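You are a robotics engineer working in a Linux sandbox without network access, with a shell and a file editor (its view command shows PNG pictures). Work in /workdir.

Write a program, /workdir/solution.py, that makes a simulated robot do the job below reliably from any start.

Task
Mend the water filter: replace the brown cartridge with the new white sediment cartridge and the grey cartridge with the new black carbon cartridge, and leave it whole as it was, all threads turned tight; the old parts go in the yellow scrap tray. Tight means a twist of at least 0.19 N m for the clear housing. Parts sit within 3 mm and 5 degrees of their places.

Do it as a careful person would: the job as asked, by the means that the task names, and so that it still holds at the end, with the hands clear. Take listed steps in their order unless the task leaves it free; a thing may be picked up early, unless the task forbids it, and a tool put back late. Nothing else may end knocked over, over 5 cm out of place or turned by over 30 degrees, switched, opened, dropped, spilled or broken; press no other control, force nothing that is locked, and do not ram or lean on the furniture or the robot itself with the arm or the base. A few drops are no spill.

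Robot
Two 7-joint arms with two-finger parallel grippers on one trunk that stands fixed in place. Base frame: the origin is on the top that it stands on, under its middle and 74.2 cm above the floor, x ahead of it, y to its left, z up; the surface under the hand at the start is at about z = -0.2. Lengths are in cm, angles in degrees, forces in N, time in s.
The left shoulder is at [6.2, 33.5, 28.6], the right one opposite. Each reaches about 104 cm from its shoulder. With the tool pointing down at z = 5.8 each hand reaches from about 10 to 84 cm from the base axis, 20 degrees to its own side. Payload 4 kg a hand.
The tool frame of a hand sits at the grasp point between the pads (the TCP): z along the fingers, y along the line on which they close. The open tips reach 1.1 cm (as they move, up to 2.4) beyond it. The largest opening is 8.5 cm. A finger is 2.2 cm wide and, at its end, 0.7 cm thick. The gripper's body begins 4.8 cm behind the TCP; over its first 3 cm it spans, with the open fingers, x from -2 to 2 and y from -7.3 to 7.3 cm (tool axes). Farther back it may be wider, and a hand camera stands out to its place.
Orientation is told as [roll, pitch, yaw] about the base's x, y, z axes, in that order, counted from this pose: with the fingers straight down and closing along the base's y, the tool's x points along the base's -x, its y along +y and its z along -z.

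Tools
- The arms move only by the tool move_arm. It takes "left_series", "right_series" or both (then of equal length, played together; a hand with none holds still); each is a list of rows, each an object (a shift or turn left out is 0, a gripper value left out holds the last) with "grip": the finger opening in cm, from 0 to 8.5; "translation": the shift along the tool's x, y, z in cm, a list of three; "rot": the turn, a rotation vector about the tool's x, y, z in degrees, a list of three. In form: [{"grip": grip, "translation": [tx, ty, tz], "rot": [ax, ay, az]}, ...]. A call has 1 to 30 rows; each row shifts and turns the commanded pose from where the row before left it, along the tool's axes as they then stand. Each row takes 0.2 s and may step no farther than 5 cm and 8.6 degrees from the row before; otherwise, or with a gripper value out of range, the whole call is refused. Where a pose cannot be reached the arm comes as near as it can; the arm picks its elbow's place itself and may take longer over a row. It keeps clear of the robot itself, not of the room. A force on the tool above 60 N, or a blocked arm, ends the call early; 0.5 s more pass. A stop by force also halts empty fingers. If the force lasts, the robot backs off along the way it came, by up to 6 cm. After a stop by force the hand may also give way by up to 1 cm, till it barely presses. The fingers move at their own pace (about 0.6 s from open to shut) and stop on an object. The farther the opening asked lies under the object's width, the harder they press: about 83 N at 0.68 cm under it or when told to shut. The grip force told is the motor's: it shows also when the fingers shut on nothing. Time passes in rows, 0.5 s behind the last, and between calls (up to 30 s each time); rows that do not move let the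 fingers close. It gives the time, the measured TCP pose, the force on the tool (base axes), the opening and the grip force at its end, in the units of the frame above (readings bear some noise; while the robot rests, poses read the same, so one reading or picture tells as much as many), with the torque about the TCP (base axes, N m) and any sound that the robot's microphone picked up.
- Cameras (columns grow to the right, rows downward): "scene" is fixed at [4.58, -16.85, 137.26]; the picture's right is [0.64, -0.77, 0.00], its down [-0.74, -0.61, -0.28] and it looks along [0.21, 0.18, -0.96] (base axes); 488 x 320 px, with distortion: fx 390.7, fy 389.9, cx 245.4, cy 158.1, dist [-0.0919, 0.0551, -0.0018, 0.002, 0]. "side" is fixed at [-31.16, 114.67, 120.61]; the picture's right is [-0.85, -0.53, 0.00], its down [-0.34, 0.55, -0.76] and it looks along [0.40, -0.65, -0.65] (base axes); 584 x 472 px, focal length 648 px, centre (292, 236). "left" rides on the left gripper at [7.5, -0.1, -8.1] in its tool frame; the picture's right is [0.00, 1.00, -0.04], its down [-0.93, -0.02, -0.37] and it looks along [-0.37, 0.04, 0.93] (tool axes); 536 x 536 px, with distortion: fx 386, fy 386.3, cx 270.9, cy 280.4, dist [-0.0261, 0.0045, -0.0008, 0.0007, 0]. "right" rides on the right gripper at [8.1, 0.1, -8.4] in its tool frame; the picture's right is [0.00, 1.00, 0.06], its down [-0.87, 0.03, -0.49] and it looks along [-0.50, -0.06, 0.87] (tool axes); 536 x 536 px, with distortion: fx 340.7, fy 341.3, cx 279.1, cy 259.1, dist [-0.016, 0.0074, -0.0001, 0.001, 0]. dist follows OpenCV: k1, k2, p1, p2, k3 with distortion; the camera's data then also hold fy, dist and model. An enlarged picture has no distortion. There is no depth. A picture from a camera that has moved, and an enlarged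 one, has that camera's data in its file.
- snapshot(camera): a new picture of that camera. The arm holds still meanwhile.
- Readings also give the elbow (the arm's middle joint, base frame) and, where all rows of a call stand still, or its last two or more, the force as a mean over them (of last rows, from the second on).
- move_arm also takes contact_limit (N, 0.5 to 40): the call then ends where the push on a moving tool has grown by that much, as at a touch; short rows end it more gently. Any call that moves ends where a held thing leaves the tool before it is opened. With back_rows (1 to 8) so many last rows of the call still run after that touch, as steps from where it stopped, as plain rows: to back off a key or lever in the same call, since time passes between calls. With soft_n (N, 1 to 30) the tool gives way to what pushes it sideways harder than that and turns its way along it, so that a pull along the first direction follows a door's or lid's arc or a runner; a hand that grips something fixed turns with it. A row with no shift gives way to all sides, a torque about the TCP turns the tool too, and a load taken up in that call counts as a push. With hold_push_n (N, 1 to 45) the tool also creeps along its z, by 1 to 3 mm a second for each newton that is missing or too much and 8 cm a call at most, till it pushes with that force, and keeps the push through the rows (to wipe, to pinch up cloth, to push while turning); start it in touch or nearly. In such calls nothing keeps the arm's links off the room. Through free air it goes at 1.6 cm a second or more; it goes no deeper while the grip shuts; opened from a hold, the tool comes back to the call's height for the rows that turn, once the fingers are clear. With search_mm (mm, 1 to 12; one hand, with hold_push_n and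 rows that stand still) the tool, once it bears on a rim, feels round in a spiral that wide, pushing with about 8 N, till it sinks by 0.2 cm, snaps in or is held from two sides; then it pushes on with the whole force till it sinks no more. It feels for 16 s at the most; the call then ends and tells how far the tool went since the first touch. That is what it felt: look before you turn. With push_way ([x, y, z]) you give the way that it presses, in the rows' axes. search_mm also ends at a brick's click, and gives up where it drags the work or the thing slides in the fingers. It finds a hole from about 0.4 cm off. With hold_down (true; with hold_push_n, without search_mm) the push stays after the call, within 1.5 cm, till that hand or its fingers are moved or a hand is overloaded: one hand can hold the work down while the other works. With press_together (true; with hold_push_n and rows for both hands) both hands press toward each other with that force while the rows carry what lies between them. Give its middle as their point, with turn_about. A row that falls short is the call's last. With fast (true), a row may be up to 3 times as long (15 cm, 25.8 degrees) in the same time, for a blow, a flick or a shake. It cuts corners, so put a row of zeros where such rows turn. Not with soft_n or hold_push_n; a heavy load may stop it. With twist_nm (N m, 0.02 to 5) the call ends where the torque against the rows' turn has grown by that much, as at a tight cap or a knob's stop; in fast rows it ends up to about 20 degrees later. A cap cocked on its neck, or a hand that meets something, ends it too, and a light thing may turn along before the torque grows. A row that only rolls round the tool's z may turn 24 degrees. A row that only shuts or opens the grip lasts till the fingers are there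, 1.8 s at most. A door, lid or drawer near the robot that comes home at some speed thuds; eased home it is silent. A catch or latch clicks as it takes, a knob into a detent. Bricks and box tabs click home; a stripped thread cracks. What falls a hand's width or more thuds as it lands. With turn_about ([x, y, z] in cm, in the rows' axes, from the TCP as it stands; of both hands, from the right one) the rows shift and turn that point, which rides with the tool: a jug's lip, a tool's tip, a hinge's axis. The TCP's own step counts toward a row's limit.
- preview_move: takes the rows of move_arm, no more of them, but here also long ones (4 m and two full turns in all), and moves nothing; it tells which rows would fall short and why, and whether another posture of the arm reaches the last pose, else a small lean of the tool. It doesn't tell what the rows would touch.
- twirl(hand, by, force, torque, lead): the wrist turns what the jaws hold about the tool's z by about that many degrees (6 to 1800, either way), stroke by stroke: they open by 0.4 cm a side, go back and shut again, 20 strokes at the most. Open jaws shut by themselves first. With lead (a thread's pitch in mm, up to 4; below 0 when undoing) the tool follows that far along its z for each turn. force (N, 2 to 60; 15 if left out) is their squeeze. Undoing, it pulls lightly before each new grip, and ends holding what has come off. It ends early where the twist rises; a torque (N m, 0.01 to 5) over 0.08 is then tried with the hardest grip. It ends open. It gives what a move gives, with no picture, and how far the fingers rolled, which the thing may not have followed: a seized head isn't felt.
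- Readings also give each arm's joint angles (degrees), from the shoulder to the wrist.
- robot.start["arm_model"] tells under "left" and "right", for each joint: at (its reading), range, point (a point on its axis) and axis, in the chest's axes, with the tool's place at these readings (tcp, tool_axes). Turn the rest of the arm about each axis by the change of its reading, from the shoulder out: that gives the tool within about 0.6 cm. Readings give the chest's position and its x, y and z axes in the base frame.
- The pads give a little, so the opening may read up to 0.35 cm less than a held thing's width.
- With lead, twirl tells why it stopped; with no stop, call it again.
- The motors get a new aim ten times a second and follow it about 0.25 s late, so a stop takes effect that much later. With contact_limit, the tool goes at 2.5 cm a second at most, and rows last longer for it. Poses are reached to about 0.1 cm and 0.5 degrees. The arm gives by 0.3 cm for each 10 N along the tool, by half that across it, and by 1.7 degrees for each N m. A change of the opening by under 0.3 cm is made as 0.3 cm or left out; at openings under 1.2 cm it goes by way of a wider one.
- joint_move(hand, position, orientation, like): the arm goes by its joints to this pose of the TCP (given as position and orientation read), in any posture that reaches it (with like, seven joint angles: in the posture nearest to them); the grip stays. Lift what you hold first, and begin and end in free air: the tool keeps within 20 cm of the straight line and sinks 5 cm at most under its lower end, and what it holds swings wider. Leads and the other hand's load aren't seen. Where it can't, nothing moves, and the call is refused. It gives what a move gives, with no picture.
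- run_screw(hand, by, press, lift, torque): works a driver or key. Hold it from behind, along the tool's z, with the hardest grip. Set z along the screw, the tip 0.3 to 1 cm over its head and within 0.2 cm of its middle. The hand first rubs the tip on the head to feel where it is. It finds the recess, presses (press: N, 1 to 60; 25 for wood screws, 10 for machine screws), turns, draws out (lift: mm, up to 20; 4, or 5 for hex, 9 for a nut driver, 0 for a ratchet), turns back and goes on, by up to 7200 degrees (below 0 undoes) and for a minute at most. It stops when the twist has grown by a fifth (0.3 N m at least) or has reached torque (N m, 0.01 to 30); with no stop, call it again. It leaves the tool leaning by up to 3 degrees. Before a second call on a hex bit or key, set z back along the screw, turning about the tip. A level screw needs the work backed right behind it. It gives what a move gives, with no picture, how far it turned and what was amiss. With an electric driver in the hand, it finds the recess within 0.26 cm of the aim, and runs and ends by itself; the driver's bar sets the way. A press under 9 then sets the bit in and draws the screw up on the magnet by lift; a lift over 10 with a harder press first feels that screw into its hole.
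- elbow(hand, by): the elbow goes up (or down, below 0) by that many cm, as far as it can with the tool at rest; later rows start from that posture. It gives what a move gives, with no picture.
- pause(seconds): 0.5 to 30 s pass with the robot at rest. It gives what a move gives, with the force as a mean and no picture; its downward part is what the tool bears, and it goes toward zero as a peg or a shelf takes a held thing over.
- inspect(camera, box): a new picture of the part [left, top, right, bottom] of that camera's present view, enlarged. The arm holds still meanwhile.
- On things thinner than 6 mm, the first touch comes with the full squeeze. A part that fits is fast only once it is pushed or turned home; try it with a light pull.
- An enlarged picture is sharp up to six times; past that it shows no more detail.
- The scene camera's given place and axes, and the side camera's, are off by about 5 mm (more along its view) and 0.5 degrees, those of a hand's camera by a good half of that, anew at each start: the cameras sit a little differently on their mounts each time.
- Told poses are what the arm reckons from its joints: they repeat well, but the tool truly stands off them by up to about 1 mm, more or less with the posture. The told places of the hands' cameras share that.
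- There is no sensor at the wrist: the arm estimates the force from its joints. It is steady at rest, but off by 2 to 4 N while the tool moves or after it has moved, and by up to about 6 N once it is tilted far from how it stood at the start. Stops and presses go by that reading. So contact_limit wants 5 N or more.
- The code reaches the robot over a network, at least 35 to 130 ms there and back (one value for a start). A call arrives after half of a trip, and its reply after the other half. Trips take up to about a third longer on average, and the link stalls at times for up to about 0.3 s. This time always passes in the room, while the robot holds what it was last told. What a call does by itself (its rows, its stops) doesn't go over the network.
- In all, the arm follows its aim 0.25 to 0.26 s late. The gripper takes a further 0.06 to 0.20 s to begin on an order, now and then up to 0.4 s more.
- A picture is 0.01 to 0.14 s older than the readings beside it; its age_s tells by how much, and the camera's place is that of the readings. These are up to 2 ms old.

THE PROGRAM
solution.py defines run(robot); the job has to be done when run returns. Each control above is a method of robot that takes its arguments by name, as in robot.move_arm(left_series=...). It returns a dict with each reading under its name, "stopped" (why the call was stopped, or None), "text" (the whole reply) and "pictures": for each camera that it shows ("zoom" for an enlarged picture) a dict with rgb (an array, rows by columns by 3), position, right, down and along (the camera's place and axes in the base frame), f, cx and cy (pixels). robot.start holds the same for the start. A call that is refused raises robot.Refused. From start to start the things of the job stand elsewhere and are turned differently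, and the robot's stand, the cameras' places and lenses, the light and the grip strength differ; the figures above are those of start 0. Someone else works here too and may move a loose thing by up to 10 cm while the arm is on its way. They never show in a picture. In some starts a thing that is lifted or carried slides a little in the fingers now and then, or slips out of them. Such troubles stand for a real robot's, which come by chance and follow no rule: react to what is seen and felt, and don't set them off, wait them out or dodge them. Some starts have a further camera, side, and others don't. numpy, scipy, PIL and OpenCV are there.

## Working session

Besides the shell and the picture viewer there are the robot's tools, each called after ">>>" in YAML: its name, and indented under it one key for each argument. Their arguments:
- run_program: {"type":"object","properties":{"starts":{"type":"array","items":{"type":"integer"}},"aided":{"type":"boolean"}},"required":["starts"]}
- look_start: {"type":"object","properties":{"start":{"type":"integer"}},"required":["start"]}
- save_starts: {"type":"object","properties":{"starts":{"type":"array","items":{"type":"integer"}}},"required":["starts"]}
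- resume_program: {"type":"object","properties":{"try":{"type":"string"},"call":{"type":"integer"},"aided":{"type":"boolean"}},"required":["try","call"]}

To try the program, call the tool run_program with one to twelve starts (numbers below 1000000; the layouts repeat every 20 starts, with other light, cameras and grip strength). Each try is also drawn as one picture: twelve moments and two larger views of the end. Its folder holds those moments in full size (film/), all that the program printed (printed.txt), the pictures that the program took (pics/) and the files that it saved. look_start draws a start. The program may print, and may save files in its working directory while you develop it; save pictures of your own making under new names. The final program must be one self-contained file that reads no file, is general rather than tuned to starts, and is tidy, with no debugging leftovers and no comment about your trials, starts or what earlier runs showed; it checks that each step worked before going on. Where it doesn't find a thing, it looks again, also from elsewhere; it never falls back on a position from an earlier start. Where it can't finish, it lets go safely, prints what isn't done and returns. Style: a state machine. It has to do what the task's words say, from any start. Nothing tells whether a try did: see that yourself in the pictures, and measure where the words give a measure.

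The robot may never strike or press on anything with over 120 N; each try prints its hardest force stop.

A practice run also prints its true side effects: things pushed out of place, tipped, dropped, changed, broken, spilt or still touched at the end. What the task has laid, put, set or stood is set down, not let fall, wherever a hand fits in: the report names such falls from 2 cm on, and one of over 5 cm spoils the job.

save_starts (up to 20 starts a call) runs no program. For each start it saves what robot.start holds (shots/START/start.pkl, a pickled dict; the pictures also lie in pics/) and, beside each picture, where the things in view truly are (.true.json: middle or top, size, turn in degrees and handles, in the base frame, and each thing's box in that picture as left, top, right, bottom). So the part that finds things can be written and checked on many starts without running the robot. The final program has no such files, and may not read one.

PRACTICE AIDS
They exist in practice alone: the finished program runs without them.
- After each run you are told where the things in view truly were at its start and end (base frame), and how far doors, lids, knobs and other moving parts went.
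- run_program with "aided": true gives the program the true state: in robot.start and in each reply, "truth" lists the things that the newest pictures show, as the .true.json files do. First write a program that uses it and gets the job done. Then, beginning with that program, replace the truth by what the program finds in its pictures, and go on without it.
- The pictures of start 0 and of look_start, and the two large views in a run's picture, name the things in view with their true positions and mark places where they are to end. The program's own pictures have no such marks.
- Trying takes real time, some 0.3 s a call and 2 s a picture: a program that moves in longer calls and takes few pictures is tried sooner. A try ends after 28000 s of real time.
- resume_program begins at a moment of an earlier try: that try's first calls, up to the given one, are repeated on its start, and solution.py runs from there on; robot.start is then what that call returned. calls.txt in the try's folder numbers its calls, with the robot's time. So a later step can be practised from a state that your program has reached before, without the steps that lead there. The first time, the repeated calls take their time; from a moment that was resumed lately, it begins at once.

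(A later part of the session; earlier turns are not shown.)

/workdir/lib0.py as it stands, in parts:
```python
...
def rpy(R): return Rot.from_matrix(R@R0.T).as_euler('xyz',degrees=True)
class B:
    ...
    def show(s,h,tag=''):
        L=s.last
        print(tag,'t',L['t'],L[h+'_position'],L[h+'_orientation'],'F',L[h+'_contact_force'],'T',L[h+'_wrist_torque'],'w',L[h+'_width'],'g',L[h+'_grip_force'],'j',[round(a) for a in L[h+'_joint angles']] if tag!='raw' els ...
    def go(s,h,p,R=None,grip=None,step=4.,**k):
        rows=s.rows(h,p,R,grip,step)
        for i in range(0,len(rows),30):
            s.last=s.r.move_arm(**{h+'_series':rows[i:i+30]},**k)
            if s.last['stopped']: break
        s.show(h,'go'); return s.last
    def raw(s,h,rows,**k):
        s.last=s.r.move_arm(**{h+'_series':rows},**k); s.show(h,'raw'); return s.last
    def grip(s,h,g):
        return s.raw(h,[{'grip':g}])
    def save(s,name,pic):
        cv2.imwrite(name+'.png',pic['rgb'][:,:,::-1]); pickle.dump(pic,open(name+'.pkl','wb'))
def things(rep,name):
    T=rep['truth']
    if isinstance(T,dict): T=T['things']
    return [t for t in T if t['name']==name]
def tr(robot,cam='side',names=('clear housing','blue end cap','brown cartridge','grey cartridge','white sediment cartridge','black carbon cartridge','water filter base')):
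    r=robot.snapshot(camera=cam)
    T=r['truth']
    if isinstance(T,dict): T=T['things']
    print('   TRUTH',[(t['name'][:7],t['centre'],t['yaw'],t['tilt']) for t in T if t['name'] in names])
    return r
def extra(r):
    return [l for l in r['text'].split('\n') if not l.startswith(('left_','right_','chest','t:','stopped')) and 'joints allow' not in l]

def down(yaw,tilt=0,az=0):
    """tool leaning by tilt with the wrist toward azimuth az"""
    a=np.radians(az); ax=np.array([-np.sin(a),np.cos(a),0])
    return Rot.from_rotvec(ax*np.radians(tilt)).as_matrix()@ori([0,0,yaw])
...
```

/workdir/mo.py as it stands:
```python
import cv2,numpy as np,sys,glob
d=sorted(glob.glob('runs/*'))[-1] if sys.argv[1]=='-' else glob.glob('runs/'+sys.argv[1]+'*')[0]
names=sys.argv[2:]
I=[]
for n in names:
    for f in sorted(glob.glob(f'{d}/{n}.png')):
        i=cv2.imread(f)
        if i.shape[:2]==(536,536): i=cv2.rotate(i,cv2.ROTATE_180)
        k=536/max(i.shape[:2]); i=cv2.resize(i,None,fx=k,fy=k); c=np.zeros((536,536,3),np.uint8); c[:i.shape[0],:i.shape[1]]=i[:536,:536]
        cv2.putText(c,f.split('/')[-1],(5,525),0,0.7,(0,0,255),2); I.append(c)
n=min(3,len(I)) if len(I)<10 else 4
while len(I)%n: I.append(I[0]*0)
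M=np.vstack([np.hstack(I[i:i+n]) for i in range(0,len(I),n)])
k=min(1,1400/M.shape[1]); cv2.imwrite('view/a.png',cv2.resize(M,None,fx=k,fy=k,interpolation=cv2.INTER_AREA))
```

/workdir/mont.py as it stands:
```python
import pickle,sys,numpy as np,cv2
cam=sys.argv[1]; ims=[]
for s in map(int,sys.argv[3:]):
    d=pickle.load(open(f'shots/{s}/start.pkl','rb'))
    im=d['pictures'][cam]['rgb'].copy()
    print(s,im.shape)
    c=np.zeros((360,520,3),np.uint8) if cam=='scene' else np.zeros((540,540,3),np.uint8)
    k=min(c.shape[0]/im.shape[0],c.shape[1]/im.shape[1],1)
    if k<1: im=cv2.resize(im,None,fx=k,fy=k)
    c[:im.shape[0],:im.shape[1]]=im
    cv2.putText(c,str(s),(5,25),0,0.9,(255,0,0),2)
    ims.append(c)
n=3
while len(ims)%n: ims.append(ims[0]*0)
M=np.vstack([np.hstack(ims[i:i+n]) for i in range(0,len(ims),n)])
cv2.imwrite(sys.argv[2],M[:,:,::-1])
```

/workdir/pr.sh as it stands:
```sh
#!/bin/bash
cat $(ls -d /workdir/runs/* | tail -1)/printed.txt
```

View /workdir/view/a.png

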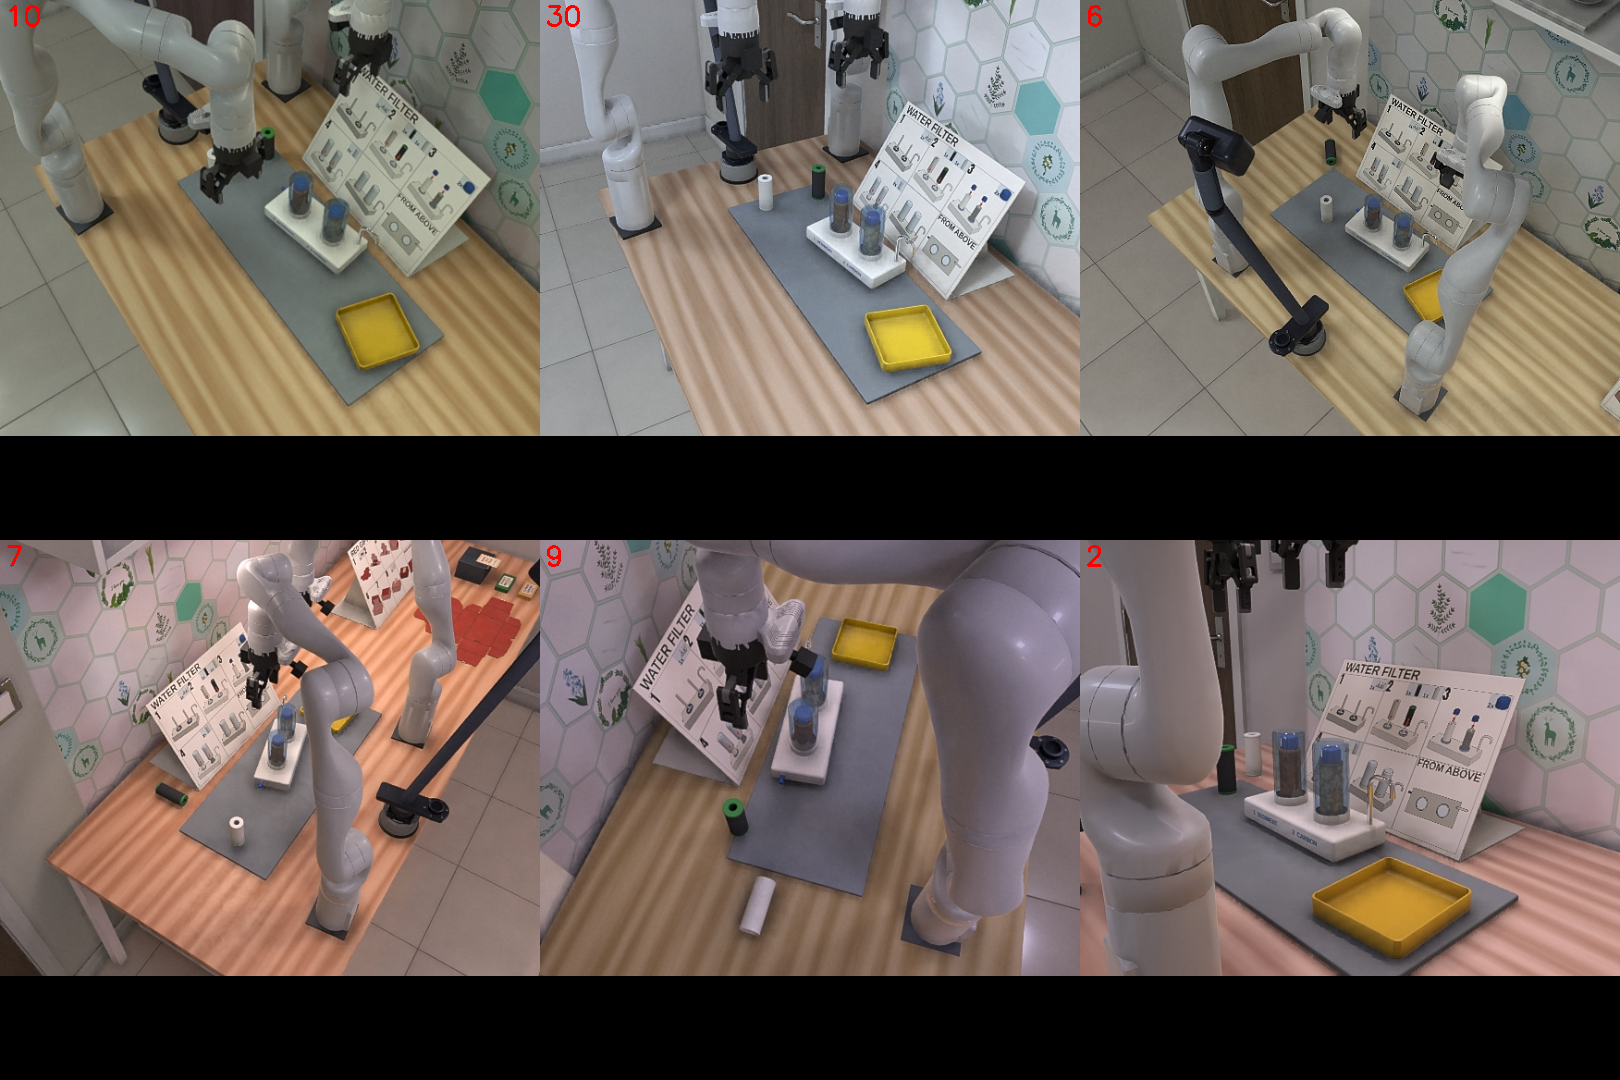

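```bash
cd /workdir; cat > t2.py <<'E'
import pickle,numpy as np,cv2
np.set_printoptions(precision=1,suppress=True,linewidth=200)
def ray(c,uv):
    K=np.array([[c['f'],0,c['cx']],[0,c.get('fy',c['f']),c['cy']],[0,0,1]])
    n=cv2.undistortPoints(np.array(uv,float).reshape(-1,1,2),K,np.array(c.get('dist',np.zeros(5)),float)).reshape(-1,2)
    d=n[:,:1]*c['right']+n[:,1:]*c['down']+c['along']; return d/np.linalg.norm(d,axis=1)[:,None]
L=lambda s,c:pickle.load(open(f'shots/{s}/start.pkl','rb'))['pictures'][c]
def onz(c,uv,z): d=ray(c,uv); return c['position']+d*((z-c['position'][2])/d[:,2:])
def onx(c,uv,x,k=0): d=ray(c,uv); return c['position']+d*((x-c['position'][k])/d[:,k:k+1])
k=584/540
c=L(6,'side'); print('wall6',onz(c,[[(1615-1080)*k,272*k],[(1300-1080)*k,112*k]],0))
w=onz(c,[[(1615-1080)*k,272*k]],0)[0,0]
print('shelf under',onx(c,[[(1615-1080)*k,85*k],[(1490-1080)*k,10*k]],72))
c=L(30,'side'); print('wall10',onz(c,[[(1075-540)*k,312*k],[(880-540)*k,135*k]],-0.7), 'leaflet foot',onz(c,[[(948-540)*k,296*k],[(1018-540)*k,274*k]],-0.7),'top',onz(c,[[(1024-540)*k,181*k],[(905-540)*k,102*k]],25.8), 'front edge',onz(c,[[(602-540)*k,190*k],[(705-540)*k,430*k]],-0.7))
print('mast',onz(c,[[(738-540)*k,172*k],[(720-540)*k,174*k]],-0.7))
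for a,b in((2,22),(10,30),(0,20),(14,34)):
    A,B=L(a,'scene'),L(b,'scene'); s=cv2.SIFT_create(contrastThreshold=0.01)
    f=lambda c:s.detectAndCompute(cv2.cvtColor(c['rgb'],cv2.COLOR_RGB2GRAY),None)
    (ka,da),(kb,db)=f(A),f(B)
    m=[x for x,y in cv2.BFMatcher().knnMatch(da,db,k=2) if x.distance<0.8*y.distance]
    ra=ray(A,[ka[x.queryIdx].pt for x in m]); rb=ray(B,[kb[x.trainIdx].pt for x in m]); out=[]
    for u,v in zip(ra,rb):
        t=np.linalg.lstsq(np.c_[u,-v],B['position']-A['position'],rcond=None)[0]
        p=A['position']+t[0]*u;q=B['position']+t[1]*v
        if np.linalg.norm(p-q)<1.5 and 45<p[2]<95: out.append(p)
    print(a,np.array(out)[:6].tolist().__repr__()[:0],np.array(out)[:8])
E
python3 t2.py
cat >> lib0.py <<'E'
def ik(h,p,R):
    sg=1 if h=='left' else -1
    W=np.array(p)-30.95*R[:,2]-[6,33*sg,28.56]
    az=np.arctan2(W[1],W[0]); d=np.linalg.norm(W); a,b=42.08,31.43
    j4=np.arccos(np.clip((d*d-a*a-b*b)/(2*a*b),-1,1))
    j2=np.arctan2(np.hypot(W[0],W[1]),W[2])-np.arctan2(b*np.sin(j4),a+b*np.cos(j4))
    M=Rot.from_euler('ZY',[az,j2+j4]).as_matrix().T@R@np.diag([-1,-1,1.])
    e=Rot.from_matrix(M).as_euler('ZYZ')
    return np.degrees([-sg*az,j2,0,j4,sg*e[0],e[1],sg*e[2]])
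def jm(b,h,p,R):
    q=ik(h,p,R)
    b.last=b.r.joint_move(hand=h,position=list(map(float,p)),orientation=list(map(float,rpy(R))),like=list(map(float,q)))
    b.show(h,'jm'); 
E
cat lib0.py > solution.py; cat >> solution.py <<'E'
def run(robot):
    b=B(robot); h='left'
    x,y=36.77,7.7
    jm(b,h,[x,y,24],down(50))
    b.go(h,[x,y,14],down(50))
    R=down(0,52,205)@Rot.from_euler('z',80,degrees=True).as_matrix()
    tip=np.array([34.5,2.4,4.5])
    jm(b,'right',tip-R[:,2]*2.4+[-8,-4,15],R)
    jm(b,'right',tip-R[:,2]*2.4+[-3,0,4],R)
    b.go('right',tip-R[:,2]*2.4+[-3,0,4],R,grip=0)
    b.go('right',tip-R[:,2]*2.4+[0,0,1.2],R)
    pw=list(map(float,R.T@[0,0,-1]))
    b.raw('right',[{}]*12,hold_push_n=20,push_way=pw,hold_down=True)
    N=('clear housing',)
    b.save('a0',robot.snapshot(camera='side')['pictures']['side'])
    b.save('a1',robot.snapshot(camera='scene')['pictures']['scene'])
    jm(b,h,[x,y,14],down(240))
    b.grip(h,4.5)
    b.raw(h,[{'rot':[0,0,20],'translation':[0,0,0.3*20/360]}]*10,twist_nm=0.3,soft_n=5);print(b.last['left_joint angles'])
    tr(robot,'left',names=N)
    b.grip(h,6.5)
    jm(b,h,[x,y,14],down(240))
    b.grip(h,4.5)
    b.raw(h,[{'rot':[0,0,10],'translation':[0,0,0.3*10/360]}]*3)
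    for i in range(22):
        b.last=robot.move_arm(left_series=[{'rot':[0,0,4]}]); print(b.last['left_orientation'][2],b.last['left_wrist_torque'][2],extra(b.last),end=' | ')
        if i%7==0: tr(robot,'left',names=N)
    b.grip(h,6.5)
E
```

```text
wall6 [[ 71.1 -57.4   0. ]
 [ 64.   59.    0. ]]
shelf under [[ 72.  -35.5  57.7]
 [ 72.   -1.3  62.9]]
wall10 [[88.5 32.6 -0.7]
 [ 3.4 49.7 -0.7]] leaflet foot [[69.7 13.9 -0.7]
 [73.5 32.3 -0.7]] top [[72.6 27.1 25.8]
 [31.2 32.3 25.8]] front edge [[-15.  -34.6  -0.7]
 [ 70.2 -45.1  -0.7]]
mast [[-2.2  1.1 -0.7]
 [-4.1 -3.7 -0.7]]
2  [[ 28.5 -16.4  82.2]
 [ 27.4  11.3  48.2]
 [ 37.4   7.1  53.9]
 [ 38.4  12.6  46.2]
 [ 40.5   9.   53. ]
 [ 46.9  -7.6  67.6]
 [ 47.9  -7.8  67.2]]
10  [[45.5  1.  46.1]
 [45.5  1.1 46.1]]
0  [[12.5  9.7 87.1]]
14  [[12.2 -9.3 66.7]]
```

>>> run_program:
  starts: [0]
  aided: true

```text
start 0: the program ran to its end; ended at 78 s after 44 calls; force stops 0; side effects: wf base is still touched; picture: runs/010_start0/film.png
truly, at the start (base frame, cm): white sediment cartridge middle [32.7, 34.4, 5.2], turned -34.0 degrees; black carbon cartridge middle [51.3, 29.2, 4.2], turned -144.0 degrees; blue end cap middle [36.8, 7.7, 14.2], turned -87.0 degrees; clear housing middle [36.8, 7.7, 10.5], turned 164.0 degrees; blue end cap middle [37.3, -2.5, 14.2], turned -87.0 degrees; clear housing middle [37.3, -2.5, 10.4], turned -18.0 degrees; brown cartridge middle [36.8, 7.7, 8.9], turned -87.0 degrees; grey cartridge middle [37.3, -2.5, 8.9], turned -87.0 degrees; scrap top [30.2, -20.8, 1.2], turned 71.0 degrees; water filter leaflet middle [55.3, 0.5, 13.1], turned -94.0 degrees; water filter base middle [37.1, 1.5, 7.7], turned -87.0 degrees; yellow scrap tray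 middle [30.2, -20.8, 2.0], turned 71.0 degrees; grey board middle [30.7, 3.5, 0.3], turned -94.0 degrees
truly, at the end (base frame, cm): white sediment cartridge middle [32.8, 34.5, 5.2], turned -34.0 degrees; black carbon cartridge middle [51.3, 29.2, 4.2], turned -144.0 degrees; blue end cap middle [36.8, 7.7, 14.2], turned -87.0 degrees; clear housing middle [36.8, 7.7, 10.4], turned -2.0 degrees; blue end cap middle [37.4, -2.4, 14.2], turned -87.0 degrees; clear housing middle [37.4, -2.4, 10.4], turned -18.0 degrees; brown cartridge middle [36.8, 7.7, 8.9], turned -87.0 degrees; grey cartridge middle [37.4, -2.4, 8.9], turned -87.0 degrees; scrap top [30.3, -20.7, 1.2], turned 71.0 degrees; water filter base middle [37.2, 1.6, 7.7], turned -87.0 degrees; grey board middle [30.7, 3.6, 0.3], turned -94.0 degrees; water filter leaflet middle [55.3, 0.5, 13.1], turned -94.0 degrees; yellow scrap tray middle [30.3, -20.7, 2.0], turned 71.0 degrees
OP None []
jm t 20.1 [29.8, 1.6, 9.96] [51.0, 11.7, -74.4] F [-1.2, -0.2, -0.6] T [0.1, 0.03, 0.0] w 8.52 g 0.0 j [85, 41, -2, 145, 122, 56, -110] STOP None []
go t 21.4 [29.81, 1.6, 9.94] [50.9, 11.7, -74.5] F [-0.9, 0.0, -0.6] T [0.08, 0.05, -0.02] w 0.0 g 58.3 j [84, 41, -2, 145, 122, 56, -110] STOP None []
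go t 22.4 [32.75, 1.62, 7.17] [50.9, 11.7, -74.5] F [0.7, -1.0, -0.3] T [0.29, 0.16, 0.16] w 0.0 g 58.5 j [78, 47, -1, 144, 131, 60, -115] STOP None []
raw t 25.4 [32.67, 1.58, 6.47] [52.1, 11.9, -74.1] F [-6.8, -3.5, 20.3] T [-0.13, -0.22, -0.1] w 0.0 g 58.2 j  STOP None []
jm t 36.0 [36.74, 7.7, 14.04] [0.2, 0.1, -120.0] F [0.4, 0.4, -0.5] T [0.06, 0.05, 0.05] w 8.52 g 0.1 j [41, 24, 2, 110, -1, 46, -98] STOP None []
raw t 38.0 [36.82, 7.65, 14.08] [0.3, 0.1, -120.0] F [0.0, 0.6, 1.8] T [-0.14, -0.12, 0.05] w 5.24 g 80.9 j  STOP None []
raw t 44.8 [36.89, 7.8, 13.92] [0.4, 0.1, 40.0] F [1.9, 1.7, 0.9] T [-0.05, -0.04, 0.17] w 5.24 g 80.6 j  STOP None []
[5.5, 34.1, -49.2, 108.2, 31.9, 53.0, 69.9]
   TRUTH [('clear h', [36.8, 7.7, 10.4], -36.0, 0), ('clear h', [37.3, -2.5, 10.4], -18.0, 0)]
raw t 46.0 [36.81, 7.75, 13.89] [0.5, 0.1, 40.0] F [-0.1, 0.9, 0.9] T [-0.01, 0.01, 0.09] w 6.52 g 0.1 j  STOP None []
jm t 55.3 [36.8, 7.73, 13.99] [-0.2, -0.1, -120.3] F [0.4, 0.1, 0.0] T [0.12, -0.06, 0.14] w 6.52 g 0.0 j [40, 24, 2, 110, -1, 46, -98] STOP None []
raw t 57.0 [36.84, 7.7, 14.03] [-0.1, -0.1, -119.8] F [2.7, 0.9, 0.2] T [0.15, -0.06, 0.14] w 5.32 g 80.8 j  STOP None []
raw t 58.2 [36.82, 7.72, 14.01] [-0.1, -0.2, -150.0] F [1.8, 1.4, 0.3] T [-0.03, 0.24, -0.05] w 5.32 g 81.3 j  STOP None []
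-153.9 -0.07 [] |    TRUTH [('clear h', [36.8, 7.7, 10.5], 82.0, 0), ('clear h', [37.4, -2.4, 10.4], -18.0, 0)]
-157.9 -0.03 [] | -162.0 -0.06 [] | -165.8 0.04 [] | -170.1 0.02 [] | -173.6 0.08 [] | -177.6 0.11 [] | 178.3 0.02 [] |    TRUTH [('clear h', [36.8, 7.7, 10.4], 54.0, 0), ('clear h', [37.4, -2.4, 10.4], -18.0, 0)]
174.3 0.05 [] | 170.2 0.19 [] | 166.0 0.01 [] | 162.1 -0.06 [] | 158.2 -0.12 [] | 154.2 -0.14 [] | 150.1 -0.13 [] |    TRUTH [('clear h', [36.8, 7.7, 10.4], 26.0, 0), ('clear h', [37.4, -2.4, 10.4], -18.0, 0)]
146.2 -0.06 [] | 142.1 -0.08 [] | 138.4 -0.09 [] | 134.1 -0.14 [] | 130.4 -0.06 [] | 126.2 -0.03 [] | 122.3 -0.04 [] |    TRUTH [('clear h', [36.8, 7.7, 10.4], -2.0, 0), ('clear h', [37.4, -2.4, 10.4], -18.0, 0)]
raw t 78.0 [36.74, 7.72, 13.93] [0.0, -0.2, 121.8] F [-0.1, -0.1, 0.3] T [0.44, -0.03, 0.02] w 6.56 g 0.1 j  STOP None []
```

```bash
cd /workdir; ./pr.sh | head -12 | cut -c1-200; python3 mo.py - 'a?'
```

```text
jm t 3.7 [36.79, 7.74, 23.95] [0.0, 0.1, 49.9] F [0.2, 0.5, 0.9] T [0.15, -0.07, 0.11] w 8.52 g 0.1 j [39, 16, 0, 100, 0, 63, 91] STOP None []
go t 4.9 [36.76, 7.63, 14.02] [0.0, 0.1, 49.9] F [1.6, 0.2, 0.0] T [0.22, 0.01, 0.14] w 8.52 g 0.0 j [39, 24, -1, 110, 0, 46, 90] STOP None []
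jm t 16.8 [24.76, -2.36, 21.01] [51.1, 11.7, -74.5] F [-0.5, 0.3, -1.1] T [0.08, -0.09, 0.08] w 8.52 g 0.1 j [53, 24, -58, 145, 87, 72, -80] STOP None []
jm t 20.1 [29.8, 1.6, 9.96] [51.0, 11.7, -74.4] F [-1.2, -0.2, -0.6] T [0.1, 0.03, 0.0] w 8.52 g 0.0 j [85, 41, -2, 145, 122, 56, -110] STOP None []
go t 21.4 [29.81, 1.6, 9.94] [50.9, 11.7, -74.5] F [-0.9, 0.0, -0.6] T [0.08, 0.05, -0.02] w 0.0 g 58.3 j [84, 41, -2, 145, 122, 56, -110] STOP None []
go t 22.4 [32.75, 1.62, 7.17] [50.9, 11.7, -74.5] F [0.7, -1.0, -0.3] T [0.29, 0.16, 0.16] w 0.0 g 58.5 j [78, 47, -1, 144, 131, 60, -115] STOP None []
raw t 25.4 [32.67, 1.58, 6.47] [52.1, 11.9, -74.1] F [-6.8, -3.5, 20.3] T [-0.13, -0.22, -0.1] w 0.0 g 58.2 j  STOP None []
jm t 36.0 [36.74, 7.7, 14.04] [0.2, 0.1, -120.0] F [0.4, 0.4, -0.5] T [0.06, 0.05, 0.05] w 8.52 g 0.1 j [41, 24, 2, 110, -1, 46, -98] STOP None []
raw t 38.0 [36.82, 7.65, 14.08] [0.3, 0.1, -120.0] F [0.0, 0.6, 1.8] T [-0.14, -0.12, 0.05] w 5.24 g 80.9 j  STOP None []
raw t 44.8 [36.89, 7.8, 13.92] [0.4, 0.1, 40.0] F [1.9, 1.7, 0.9] T [-0.05, -0.04, 0.17] w 5.24 g 80.6 j  STOP None []
[5.5, 34.1, -49.2, 108.2, 31.9, 53.0, 69.9]
   TRUTH [('clear h', [36.8, 7.7, 10.4], -36.0, 0), ('clear h', [37.3, -2.5, 10.4], -18.0, 0)]
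```

View /workdir/view/a.png

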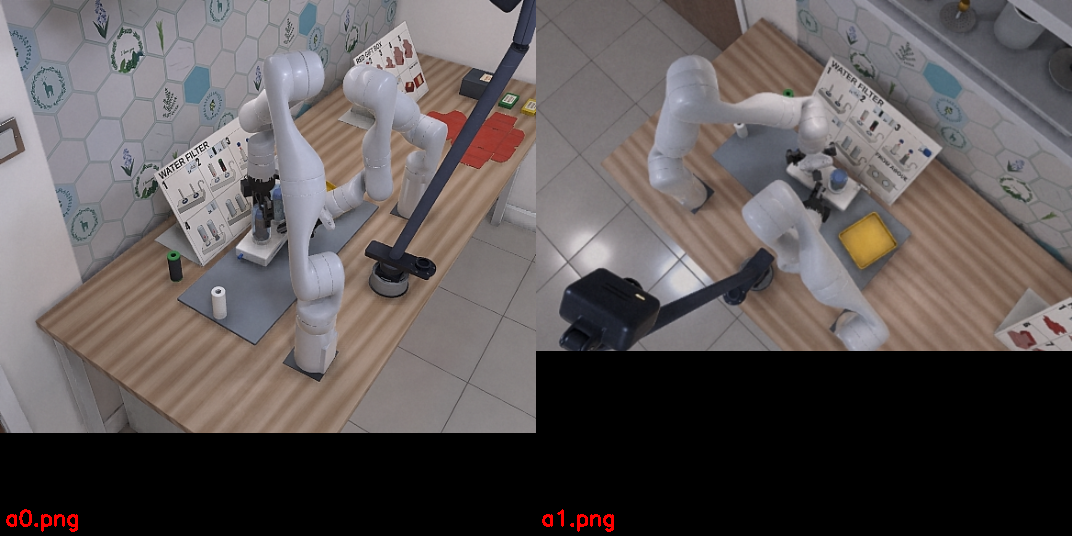

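```bash
cd /workdir; cat lib0.py > solution.py; cat >> solution.py <<'E'
def run(robot):
    b=B(robot); h='left'
    x,y=36.8,7.7
    N=('clear housing',)
    jm(b,h,[x,y,14],down(220))
    b.grip(h,4.5)
    b.raw(h,[{'rot':[0,0,10],'translation':[0,0,0.3*10/360]}]*5)
    for i in range(36):
        b.last=robot.move_arm(left_series=[{'rot':[0,0,3]}]); print(b.last['left_orientation'][2],b.last['left_wrist_torque'][2],b.last['left_width'],extra(b.last),end=' | ')
        if i%4==3: tr(robot,'left',names=N)
    b.grip(h,6.5)
    b.go(h,[x,y,24],down(120))
    for i,p in enumerate(([35,25,40],[38,15,44])):
        jm(b,h,p,down(180,70,180))
        b.save(f'a{i}',robot.snapshot(camera='left')['pictures']['left'])
        jm(b,h,p,down(90,95,180))
        b.save(f'b{i}',robot.snapshot(camera='left')['pictures']['left'])
E
```

```text
(no output)
```

>>> resume_program:
  try: "010_start0"
  call: 44
  aided: true

```text
start 0: the program crashed; ended at 121 s after 51 calls; force stops 0; side effects: wf base is still touched; wf housing1 is still touched; picture: runs/011_start0/film.png
truly, at the start (base frame, cm): white sediment cartridge middle [32.7, 34.4, 5.2], turned -34.0 degrees; black carbon cartridge middle [51.3, 29.2, 4.2], turned -144.0 degrees; blue end cap middle [36.8, 7.7, 14.2], turned -87.0 degrees; clear housing middle [36.8, 7.7, 10.5], turned 164.0 degrees; blue end cap middle [37.3, -2.5, 14.2], turned -87.0 degrees; clear housing middle [37.3, -2.5, 10.4], turned -18.0 degrees; brown cartridge middle [36.8, 7.7, 8.9], turned -87.0 degrees; grey cartridge middle [37.3, -2.5, 8.9], turned -87.0 degrees; scrap top [30.2, -20.8, 1.2], turned 71.0 degrees; water filter leaflet middle [55.3, 0.5, 13.1], turned -94.0 degrees; water filter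 base middle [37.1, 1.5, 7.7], turned -87.0 degrees; yellow scrap tray middle [30.2, -20.8, 2.0], turned 71.0 degrees; grey board middle [30.7, 3.5, 0.3], turned -94.0 degrees
truly, at the end (base frame, cm): white sediment cartridge middle [32.9, 34.6, 5.2], turned -34.0 degrees; black carbon cartridge middle [51.3, 29.2, 4.2], turned -144.0 degrees; blue end cap middle [37.4, 7.0, 14.2], turned -110.0 degrees; clear housing middle [37.4, 7.0, 10.3], turned -110.0 degrees; blue end cap middle [33.9, -2.6, 14.2], turned -110.0 degrees; clear housing middle [33.9, -2.6, 10.4], turned -45.0 degrees; brown cartridge middle [37.3, 7.1, 8.9], turned -110.0 degrees; grey cartridge middle [33.8, -2.5, 8.9], turned -110.0 degrees; scrap top [30.2, -20.6, 1.2], turned 71.0 degrees; water filter base middle [35.3, 1.2, 7.7], turned -110.0 degrees; grey board middle [30.7, 3.7, 0.3], turned -94.0 degrees; water filter leaflet middle [55.3, 0.5, 13.1], turned -94.0 degrees; yellow scrap tray middle [30.2, -20.6, 2.0], turned 71.0 degrees
6.2 0.35 5.36 [] |    TRUTH [('clear h', [36.9, 7.7, 10.3], -76.0, 0), ('clear h', [37.4, -2.4, 10.4], -18.0, 0)]
143.4 0.3 5.36 [] | 140.3 0.27 5.36 [] | 137.4 0.27 5.36 [] | 134.8 0.54 5.36 [] |    TRUTH [('clear h', [36.9, 7.7, 10.3], -87.0, 0), ('clear h', [37.4, -2.4, 10.4], -18.0, 0)]
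134.8 1.87 5.36 [] | 131.8 2.12 5.36 [] | 128.1 1.91 5.36 [] | 124.7 1.59 5.32 [] |    TRUTH [('clear h', [36.9, 7.7, 10.3], -87.0, 0), ('clear h', [37.4, -2.4, 10.4], -18.0, 0)]
121.4 1.56 5.28 [] | 120.3 2.51 5.24 [] | 116.2 1.81 5.24 [] | 114.5 2.44 5.24 [] |    TRUTH [('clear h', [37.3, 7.4, 10.4], -92.0, 1), ('clear h', [37.1, -2.7, 10.5], -23.0, 1)]
110.4 2.08 5.24 [] | 108.8 2.73 5.24 [] | 103.6 1.5 5.24 [] | 102.2 2.45 5.24 [] |    TRUTH [('clear h', [37.4, 7.0, 10.4], -103.0, 2), ('clear h', [35.2, -2.9, 10.5], -34.0, 1)]
98.1 1.92 5.24 [] | 94.8 1.49 5.24 [] | 94.5 3.03 5.24 [] | 91.4 3.03 5.28 [] |    TRUTH [('clear h', [37.7, 6.8, 10.4], -112.0, 1), ('clear h', [33.9, -2.6, 10.5], -44.0, 1)]
86.9 2.32 5.32 [] | 84.3 2.26 5.36 [] | 81.1 2.21 5.36 [] | 77.7 1.95 5.36 [] |    TRUTH [('clear h', [37.8, 6.8, 10.4], -112.0, 1), ('clear h', [33.9, -2.6, 10.4], -44.0, 1)]
73.8 1.6 5.28 [] | 71.8 2.01 5.28 [] | 69.8 2.67 5.24 [] | 66.6 2.44 5.24 [] |    TRUTH [('clear h', [37.7, 6.8, 10.4], -112.0, 1), ('clear h', [33.9, -2.7, 10.5], -44.0, 1)]
raw t 118.6 [37.59, 8.05, 13.77] [0.0, -0.5, 63.3] F [16.6, 6.7, -6.9] T [0.51, -0.15, 0.74] w 6.52 g 3.8 j  STOP None []
go t 120.8 [35.98, 7.47, 24.24] [0.2, 0.4, 118.8] F [0.6, 1.1, 0.7] T [0.26, -0.04, -0.02] w 6.48 g 0.1 j [16, 18, -32, 100, 10, 64, 11] STOP None []
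Traceback (most recent call last):
  File "solution.py", line 85, in run
    jm(b,h,p,down(180,70,180))
    ~~^^^^^^^^^^^^^^^^^^^^^^^^
  File "solution.py", line 70, in jm
    b.last=b.r.joint_move(hand=h,position=list(map(float,p)),orientation=list(map(float,rpy(R))),like=list(map(float,q)))
           ~~~~~~~~~~~~~~^^^^^^^^^^^^^^^^^^^^^^^^^^^^^^^^^^^^^^^^^^^^^^^^^^^^^^^^^^^^^^^^^^^^^^^^^^^^^^^^^^^^^^^^^^^^^^^^
Refused: it found no way there; nothing moved
```

```bash
cd /workdir; ./pr.sh | head -6 | cut -c1-200; python3 mo.py - 'b?'
```

```text
jm t 82.8 [36.81, 7.74, 13.98] [-0.1, 0.0, -140.0] F [-0.4, -0.2, 0.0] T [0.39, -0.15, 0.17] w 6.56 g 0.1 j [39, 24, -1, 110, 0, 46, -80] STOP None []
raw t 84.5 [36.82, 7.72, 14.0] [-0.1, 0.0, -140.0] F [-0.1, -0.3, -0.1] T [0.38, -0.15, 0.16] w 5.36 g 81.3 j  STOP None []
raw t 86.1 [36.8, 7.79, 13.96] [-0.1, -0.1, 169.8] F [-1.3, 2.7, 1.7] T [-0.1, -0.13, 0.22] w 5.36 g 81.0 j  STOP None []
166.7 0.08 5.36 [] | 163.8 0.15 5.36 [] | 161.1 0.24 5.36 [] | 157.8 0.32 5.36 [] |    TRUTH [('clear h', [36.9, 7.7, 10.3], -64.0, 0), ('clear h', [37.4, -2.4, 10.4], -18.0, 0)]
155.0 0.47 5.36 [] | 152.0 0.41 5.36 [] | 149.0 0.42 5.36 [] | 146.2 0.35 5.36 [] |    TRUTH [('clear h', [36.9, 7.7, 10.3], -76.0, 0), ('clear h', [37.4, -2.4, 10.4], -18.0, 0)]
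143.4 0.3 5.36 [] | 140.3 0.27 5.36 [] | 137.4 0.27 5.36 [] | 134.8 0.54 5.36 [] |    TRUTH [('clear h', [36.9, 7.7, 10.3], -87.0, 0), ('clear h', [37.4, -2.4, 10.4], -18.0, 0)]Traceback (most recent call last):
  File "/workdir/mo.py", line 12, in <module>
    while len(I)%n: I.append(I[0]*0)
          ~~~~~~^~
ZeroDivisionError: integer modulo by zero
```

View /workdir/view/a.png

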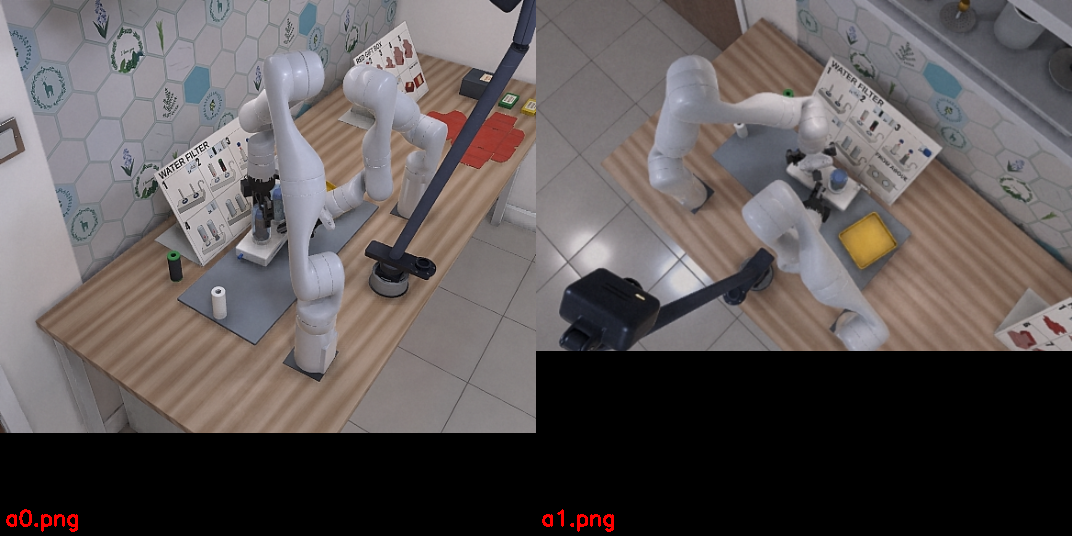

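```bash
cd /workdir; python3 mont.py scene view/a.png 2 22 0 10 30 14 >/dev/null
```

```text
(no output)
```

View /workdir/view/a.png

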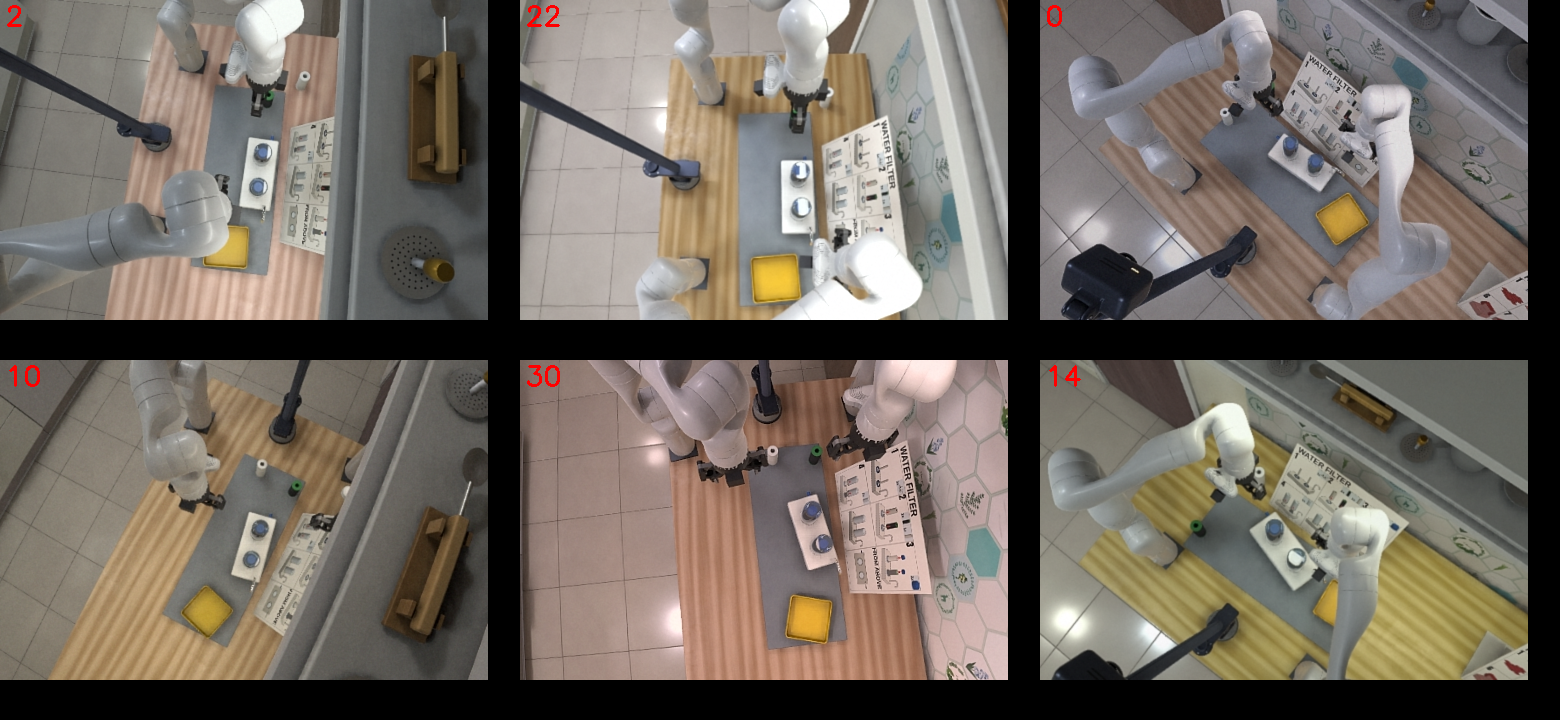

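```bash
cd /workdir; head -9 t2.py > t3.py; cat >> t3.py <<'E'
for z in (65,70,75,80,85,90):
    print(z,'2:',onz(L(2,'scene'),[[338,60],[325,270]],z)[:,:2].ravel(),'22:',onz(L(22,'scene'),[[885-520,50],[962-520,290]],z)[:,:2].ravel(),'0:',onz(L(0,'scene'),[[1350-1040,8],[1520-1040,120]],z)[:,:2].ravel(),'10:',onz(L(10,'scene'),[[385,40],[268,305]],z)[:,:2].ravel())
E
python3 t3.py
```

```text
65 2: [ 48.    7.1  50.6 -24.3] 22: [ 48.7   7.8  57.2 -28.2] 0: [ 56.2   7.3  57.1 -35.3] 10: [24.3 16.  69.3 10.7]
70 2: [ 46.8   4.3  49.2 -23.5] 22: [ 46.7   4.   54.2 -27.7] 0: [ 52.7   5.6  53.5 -34. ] 10: [28.4 14.4 68.   9.8]
75 2: [ 45.6   1.4  47.7 -22.7] 22: [ 44.7   0.1  51.1 -27.2] 0: [ 49.1   3.9  49.8 -32.7] 10: [32.5 12.8 66.7  8.8]
80 2: [ 44.4  -1.5  46.2 -21.9] 22: [ 42.7  -3.7  48.1 -26.7] 0: [ 45.5   2.3  46.2 -31.5] 10: [36.5 11.2 65.3  7.8]
85 2: [ 43.3  -4.3  44.7 -21.1] 22: [ 40.7  -7.6  45.1 -26.2] 0: [ 41.9   0.6  42.6 -30.2] 10: [40.6  9.6 64.   6.9]
90 2: [ 42.1  -7.2  43.2 -20.3] 22: [ 38.7 -11.4  42.1 -25.8] 0: [ 38.4  -1.1  38.9 -28.9] 10: [44.7  8.  62.7  5.9]
```

```bash
mkdir -p /workdir/src; cd /workdir
cat lib0.py > solution.py; cat >> solution.py <<'E'
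import time
def run(robot):
    b=B(robot); D={'start':robot.start['pictures']}; t0=time.time()
    b.show=lambda *a:None
    T=robot.start['truth']; D['truth']=T
    def snap(c,k): D.setdefault(k,[]).append((c,robot.snapshot(camera=c)['pictures'][c],{a:v for a,v in b.last.items() if a not in('pictures','truth','text')}))
    for h,sg in(('left',1),('right',-1)):
        jm(b,h,[31,18*sg,37],down(10*sg))
    for h,sg in(('left',1),('right',-1)):
        for yaw in (10,100,190,280):
            jm(b,h,[31,18*sg,37],down(yaw*sg)); snap(h,'survey')
    for h,sg in(('left',1),('right',-1)):
        jm(b,h,[22,28*sg,37],down(280*sg))
    snap('scene','survey')
    caps=np.array([t['centre'] for t in things(robot.start,'blue end cap')])
    m=caps.mean(0)+[0,0,10]
    for h,sg in(('right',-1),('left',1)):
        az=np.degrees(np.arctan2(m[1]-33*sg,m[0]-6))
        for k,(yaw,tilt,dz) in enumerate(((300,0,8),(300,0,0),(220,0,0),(140,0,0),(60,0,0),(100,20,0),(180,20,0))):
            R=down(az+yaw*sg,tilt,az+180)
            try: jm(b,h,m-[0,0,10]-R[:,2]*(10+dz),R); snap(h,'cal_'+h)
            except robot.Refused as e: print(h,k,e)
        jm(b,h,[22,28*sg,37],down(180*sg))
    pickle.dump(D,open('data.pkl','wb')); print('real',time.time()-t0)
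E
```

```text
(no output)
```

>>> run_program:
  starts: [4,7,9,10]
  aided: true

```text
start 4: the program ran to its end; ended at 104 s after 51 calls; force stops 0; side effects: none; picture: runs/012_start4/film.png
truly, at the start (base frame, cm): white sediment cartridge middle [38.1, 34.6, 5.0], turned -108.0 degrees; black carbon cartridge middle [33.2, 43.8, 4.1], turned -1.0 degrees; blue end cap middle [36.0, 12.7, 14.6], turned -92.0 degrees; clear housing middle [36.0, 12.7, 10.6], turned 32.0 degrees; blue end cap middle [35.7, 1.9, 14.6], turned -92.0 degrees; clear housing middle [35.7, 1.9, 10.6], turned 62.0 degrees; brown cartridge middle [36.0, 12.7, 9.0], turned -92.0 degrees; grey cartridge middle [35.7, 1.9, 9.0], turned -92.0 degrees; scrap top [31.7, -18.7, 0.8], turned 96.0 degrees; water filter leaflet middle [57.3, 9.8, 12.7], turned -90.0 degrees; water filter base middle [35.9, 6.2, 7.7], turned -92.0 degrees; yellow scrap tray middle [31.7, -18.7, 1.7], turned 96.0 degrees; grey board middle [30.9, 6.5, -0.1], turned -90.0 degrees
truly, at the end (base frame, cm): white sediment cartridge middle [38.1, 34.6, 5.0], turned -108.0 degrees; black carbon cartridge middle [33.2, 43.8, 4.1], turned -1.0 degrees; blue end cap middle [36.0, 12.7, 14.6], turned -92.0 degrees; clear housing middle [36.0, 12.7, 10.6], turned 32.0 degrees; blue end cap middle [35.7, 1.9, 14.6], turned -92.0 degrees; clear housing middle [35.7, 1.9, 10.6], turned 62.0 degrees; brown cartridge middle [36.0, 12.7, 9.0], turned -92.0 degrees; grey cartridge middle [35.7, 1.9, 9.0], turned -92.0 degrees; scrap top [31.7, -18.7, 0.8], turned 96.0 degrees; yellow scrap tray middle [31.7, -18.7, 1.7], turned 96.0 degrees; water filter base middle [35.9, 6.2, 7.7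], turned -92.0 degrees; grey board middle [30.9, 6.5, -0.1], turned -90.0 degrees
real 79.34381532669067

start 7: the program ran to its end; ended at 103 s after 51 calls; force stops 0; side effects: none; picture: runs/012_start7/film.png
truly, at the start (base frame, cm): white sediment cartridge middle [36.8, 25.1, 4.8], turned -82.0 degrees; black carbon cartridge middle [60.4, 20.0, 1.1], turned 84.0 degrees; blue end cap middle [37.4, -0.8, 14.1], turned -80.0 degrees; clear housing middle [37.4, -0.8, 10.1], turned -10.0 degrees; blue end cap middle [39.2, -11.1, 14.1], turned -80.0 degrees; clear housing middle [39.2, -11.1, 10.2], turned 52.0 degrees; brown cartridge middle [37.4, -0.8, 8.6], turned -80.0 degrees; grey cartridge middle [39.2, -11.1, 8.6], turned -80.0 degrees; scrap top [32.2, -29.3, 0.7], turned 77.0 degrees; water filter leaflet middle [60.7, -7.4, 12.6], turned -99.0 degrees; water filter base middle [38.5, -7.0, 7.4], turned -80.0 degrees; yellow scrap tray middle [32.2, -29.3, 1.5], turned 77.0 degrees; grey board middle [35.0, -3.7, -0.2], turned -97.0 degrees
truly, at the end (base frame, cm): white sediment cartridge middle [36.8, 25.1, 4.8], turned -82.0 degrees; black carbon cartridge middle [60.4, 20.0, 1.1], turned 84.0 degrees; blue end cap middle [37.4, -0.8, 14.1], turned -80.0 degrees; clear housing middle [37.4, -0.8, 10.1], turned -10.0 degrees; blue end cap middle [39.2, -11.1, 14.1], turned -80.0 degrees; clear housing middle [39.2, -11.1, 10.2], turned 52.0 degrees; brown cartridge middle [37.4, -0.8, 8.6], turned -80.0 degrees; grey cartridge middle [39.2, -11.1, 8.6], turned -80.0 degrees; scrap top [32.2, -29.3, 0.7], turned 77.0 degrees; yellow scrap tray middle [32.2, -29.3, 1.5], turned 77.0 degrees; water filter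 base middle [38.5, -7.0, 7.4], turned -80.0 degrees
real 76.59062027931213

start 9: the program ran to its end; ended at 104 s after 51 calls; force stops 0; side effects: none; picture: runs/012_start9/film.png
truly, at the start (base frame, cm): white sediment cartridge middle [36.8, 39.7, 1.6], turned 0.0 degrees; black carbon cartridge middle [45.1, 26.5, 5.4], turned -129.0 degrees; blue end cap middle [37.6, 7.3, 15.0], turned -85.0 degrees; clear housing middle [37.6, 7.3, 10.9], turned -36.0 degrees; blue end cap middle [38.5, -3.4, 15.0], turned -85.0 degrees; clear housing middle [38.5, -3.4, 10.9], turned -2.0 degrees; brown cartridge middle [37.6, 7.3, 9.3], turned -85.0 degrees; grey cartridge middle [38.5, -3.4, 9.3], turned -85.0 degrees; scrap top [32.0, -24.6, 1.2], turned 90.0 degrees; water filter leaflet middle [57.5, -3.4, 13.1], turned -91.0 degrees; water filter base middle [38.2, 0.9, 8.1], turned -85.0 degrees; yellow scrap tray middle [32.0, -24.6, 2.1], turned 90.0 degrees; grey board middle [32.2, 0.5, 0.3], turned -90.0 degrees
truly, at the end (base frame, cm): white sediment cartridge middle [36.8, 39.7, 1.6], turned 0.0 degrees; black carbon cartridge middle [45.1, 26.5, 5.4], turned -129.0 degrees; blue end cap middle [37.6, 7.3, 15.0], turned -85.0 degrees; clear housing middle [37.6, 7.3, 10.9], turned -36.0 degrees; blue end cap middle [38.5, -3.4, 15.0], turned -85.0 degrees; clear housing middle [38.5, -3.4, 10.9], turned -2.0 degrees; brown cartridge middle [37.6, 7.3, 9.3], turned -85.0 degrees; grey cartridge middle [38.5, -3.4, 9.3], turned -85.0 degrees; scrap top [32.0, -24.6, 1.2], turned 90.0 degrees; yellow scrap tray middle [32.0, -24.6, 2.1], turned 90.0 degrees
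real 73.98521065711975

start 10: the program ran to its end; ended at 104 s after 51 calls; force stops 0; side effects: none; picture: runs/012_start10/film.png
truly, at the start (base frame, cm): white sediment cartridge middle [19.8, -2.6, 4.8], turned -137.0 degrees; black carbon cartridge middle [23.1, 11.6, 4.8], turned 44.0 degrees; blue end cap middle [42.9, 4.1, 14.1], turned 3.0 degrees; clear housing middle [42.9, 4.1, 10.0], turned 3.0 degrees; blue end cap middle [53.3, 4.8, 14.1], turned 3.0 degrees; clear housing middle [53.3, 4.8, 10.0], turned 3.0 degrees; brown cartridge middle [42.9, 4.1, 8.6], turned 3.0 degrees; grey cartridge middle [53.3, 4.8, 8.6], turned 3.0 degrees; scrap top [75.5, -3.6, 0.7], turned -22.0 degrees; water filter leaflet middle [51.5, 24.5, 12.5], turned -8.0 degrees; grey board middle [49.9, -1.9, -0.2], turned -7.0 degrees; water filter base middle [49.2, 4.5, 7.3], turned 3.0 degrees; yellow scrap tray middle [75.5, -3.6, 1.6], turned -22.0 degrees
truly, at the end (base frame, cm): white sediment cartridge middle [19.8, -2.6, 4.8], turned -137.0 degrees; black carbon cartridge middle [23.1, 11.6, 4.8], turned 44.0 degrees; blue end cap middle [42.9, 4.1, 14.1], turned 3.0 degrees; clear housing middle [42.9, 4.1, 10.0], turned 3.0 degrees; blue end cap middle [53.3, 4.8, 14.1], turned 3.0 degrees; clear housing middle [53.3, 4.8, 10.0], turned 3.0 degrees; brown cartridge middle [42.9, 4.1, 8.6], turned 3.0 degrees; grey cartridge middle [53.3, 4.8, 8.6], turned 3.0 degrees; scrap top [75.5, -3.6, 0.7], turned -22.0 degrees; water filter leaflet middle [51.5, 24.5, 12.5], turned -8.0 degrees; water filter base middle [49.2, 4.5, 7.3], turned 3.0 degrees
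real 82.53495788574219
```

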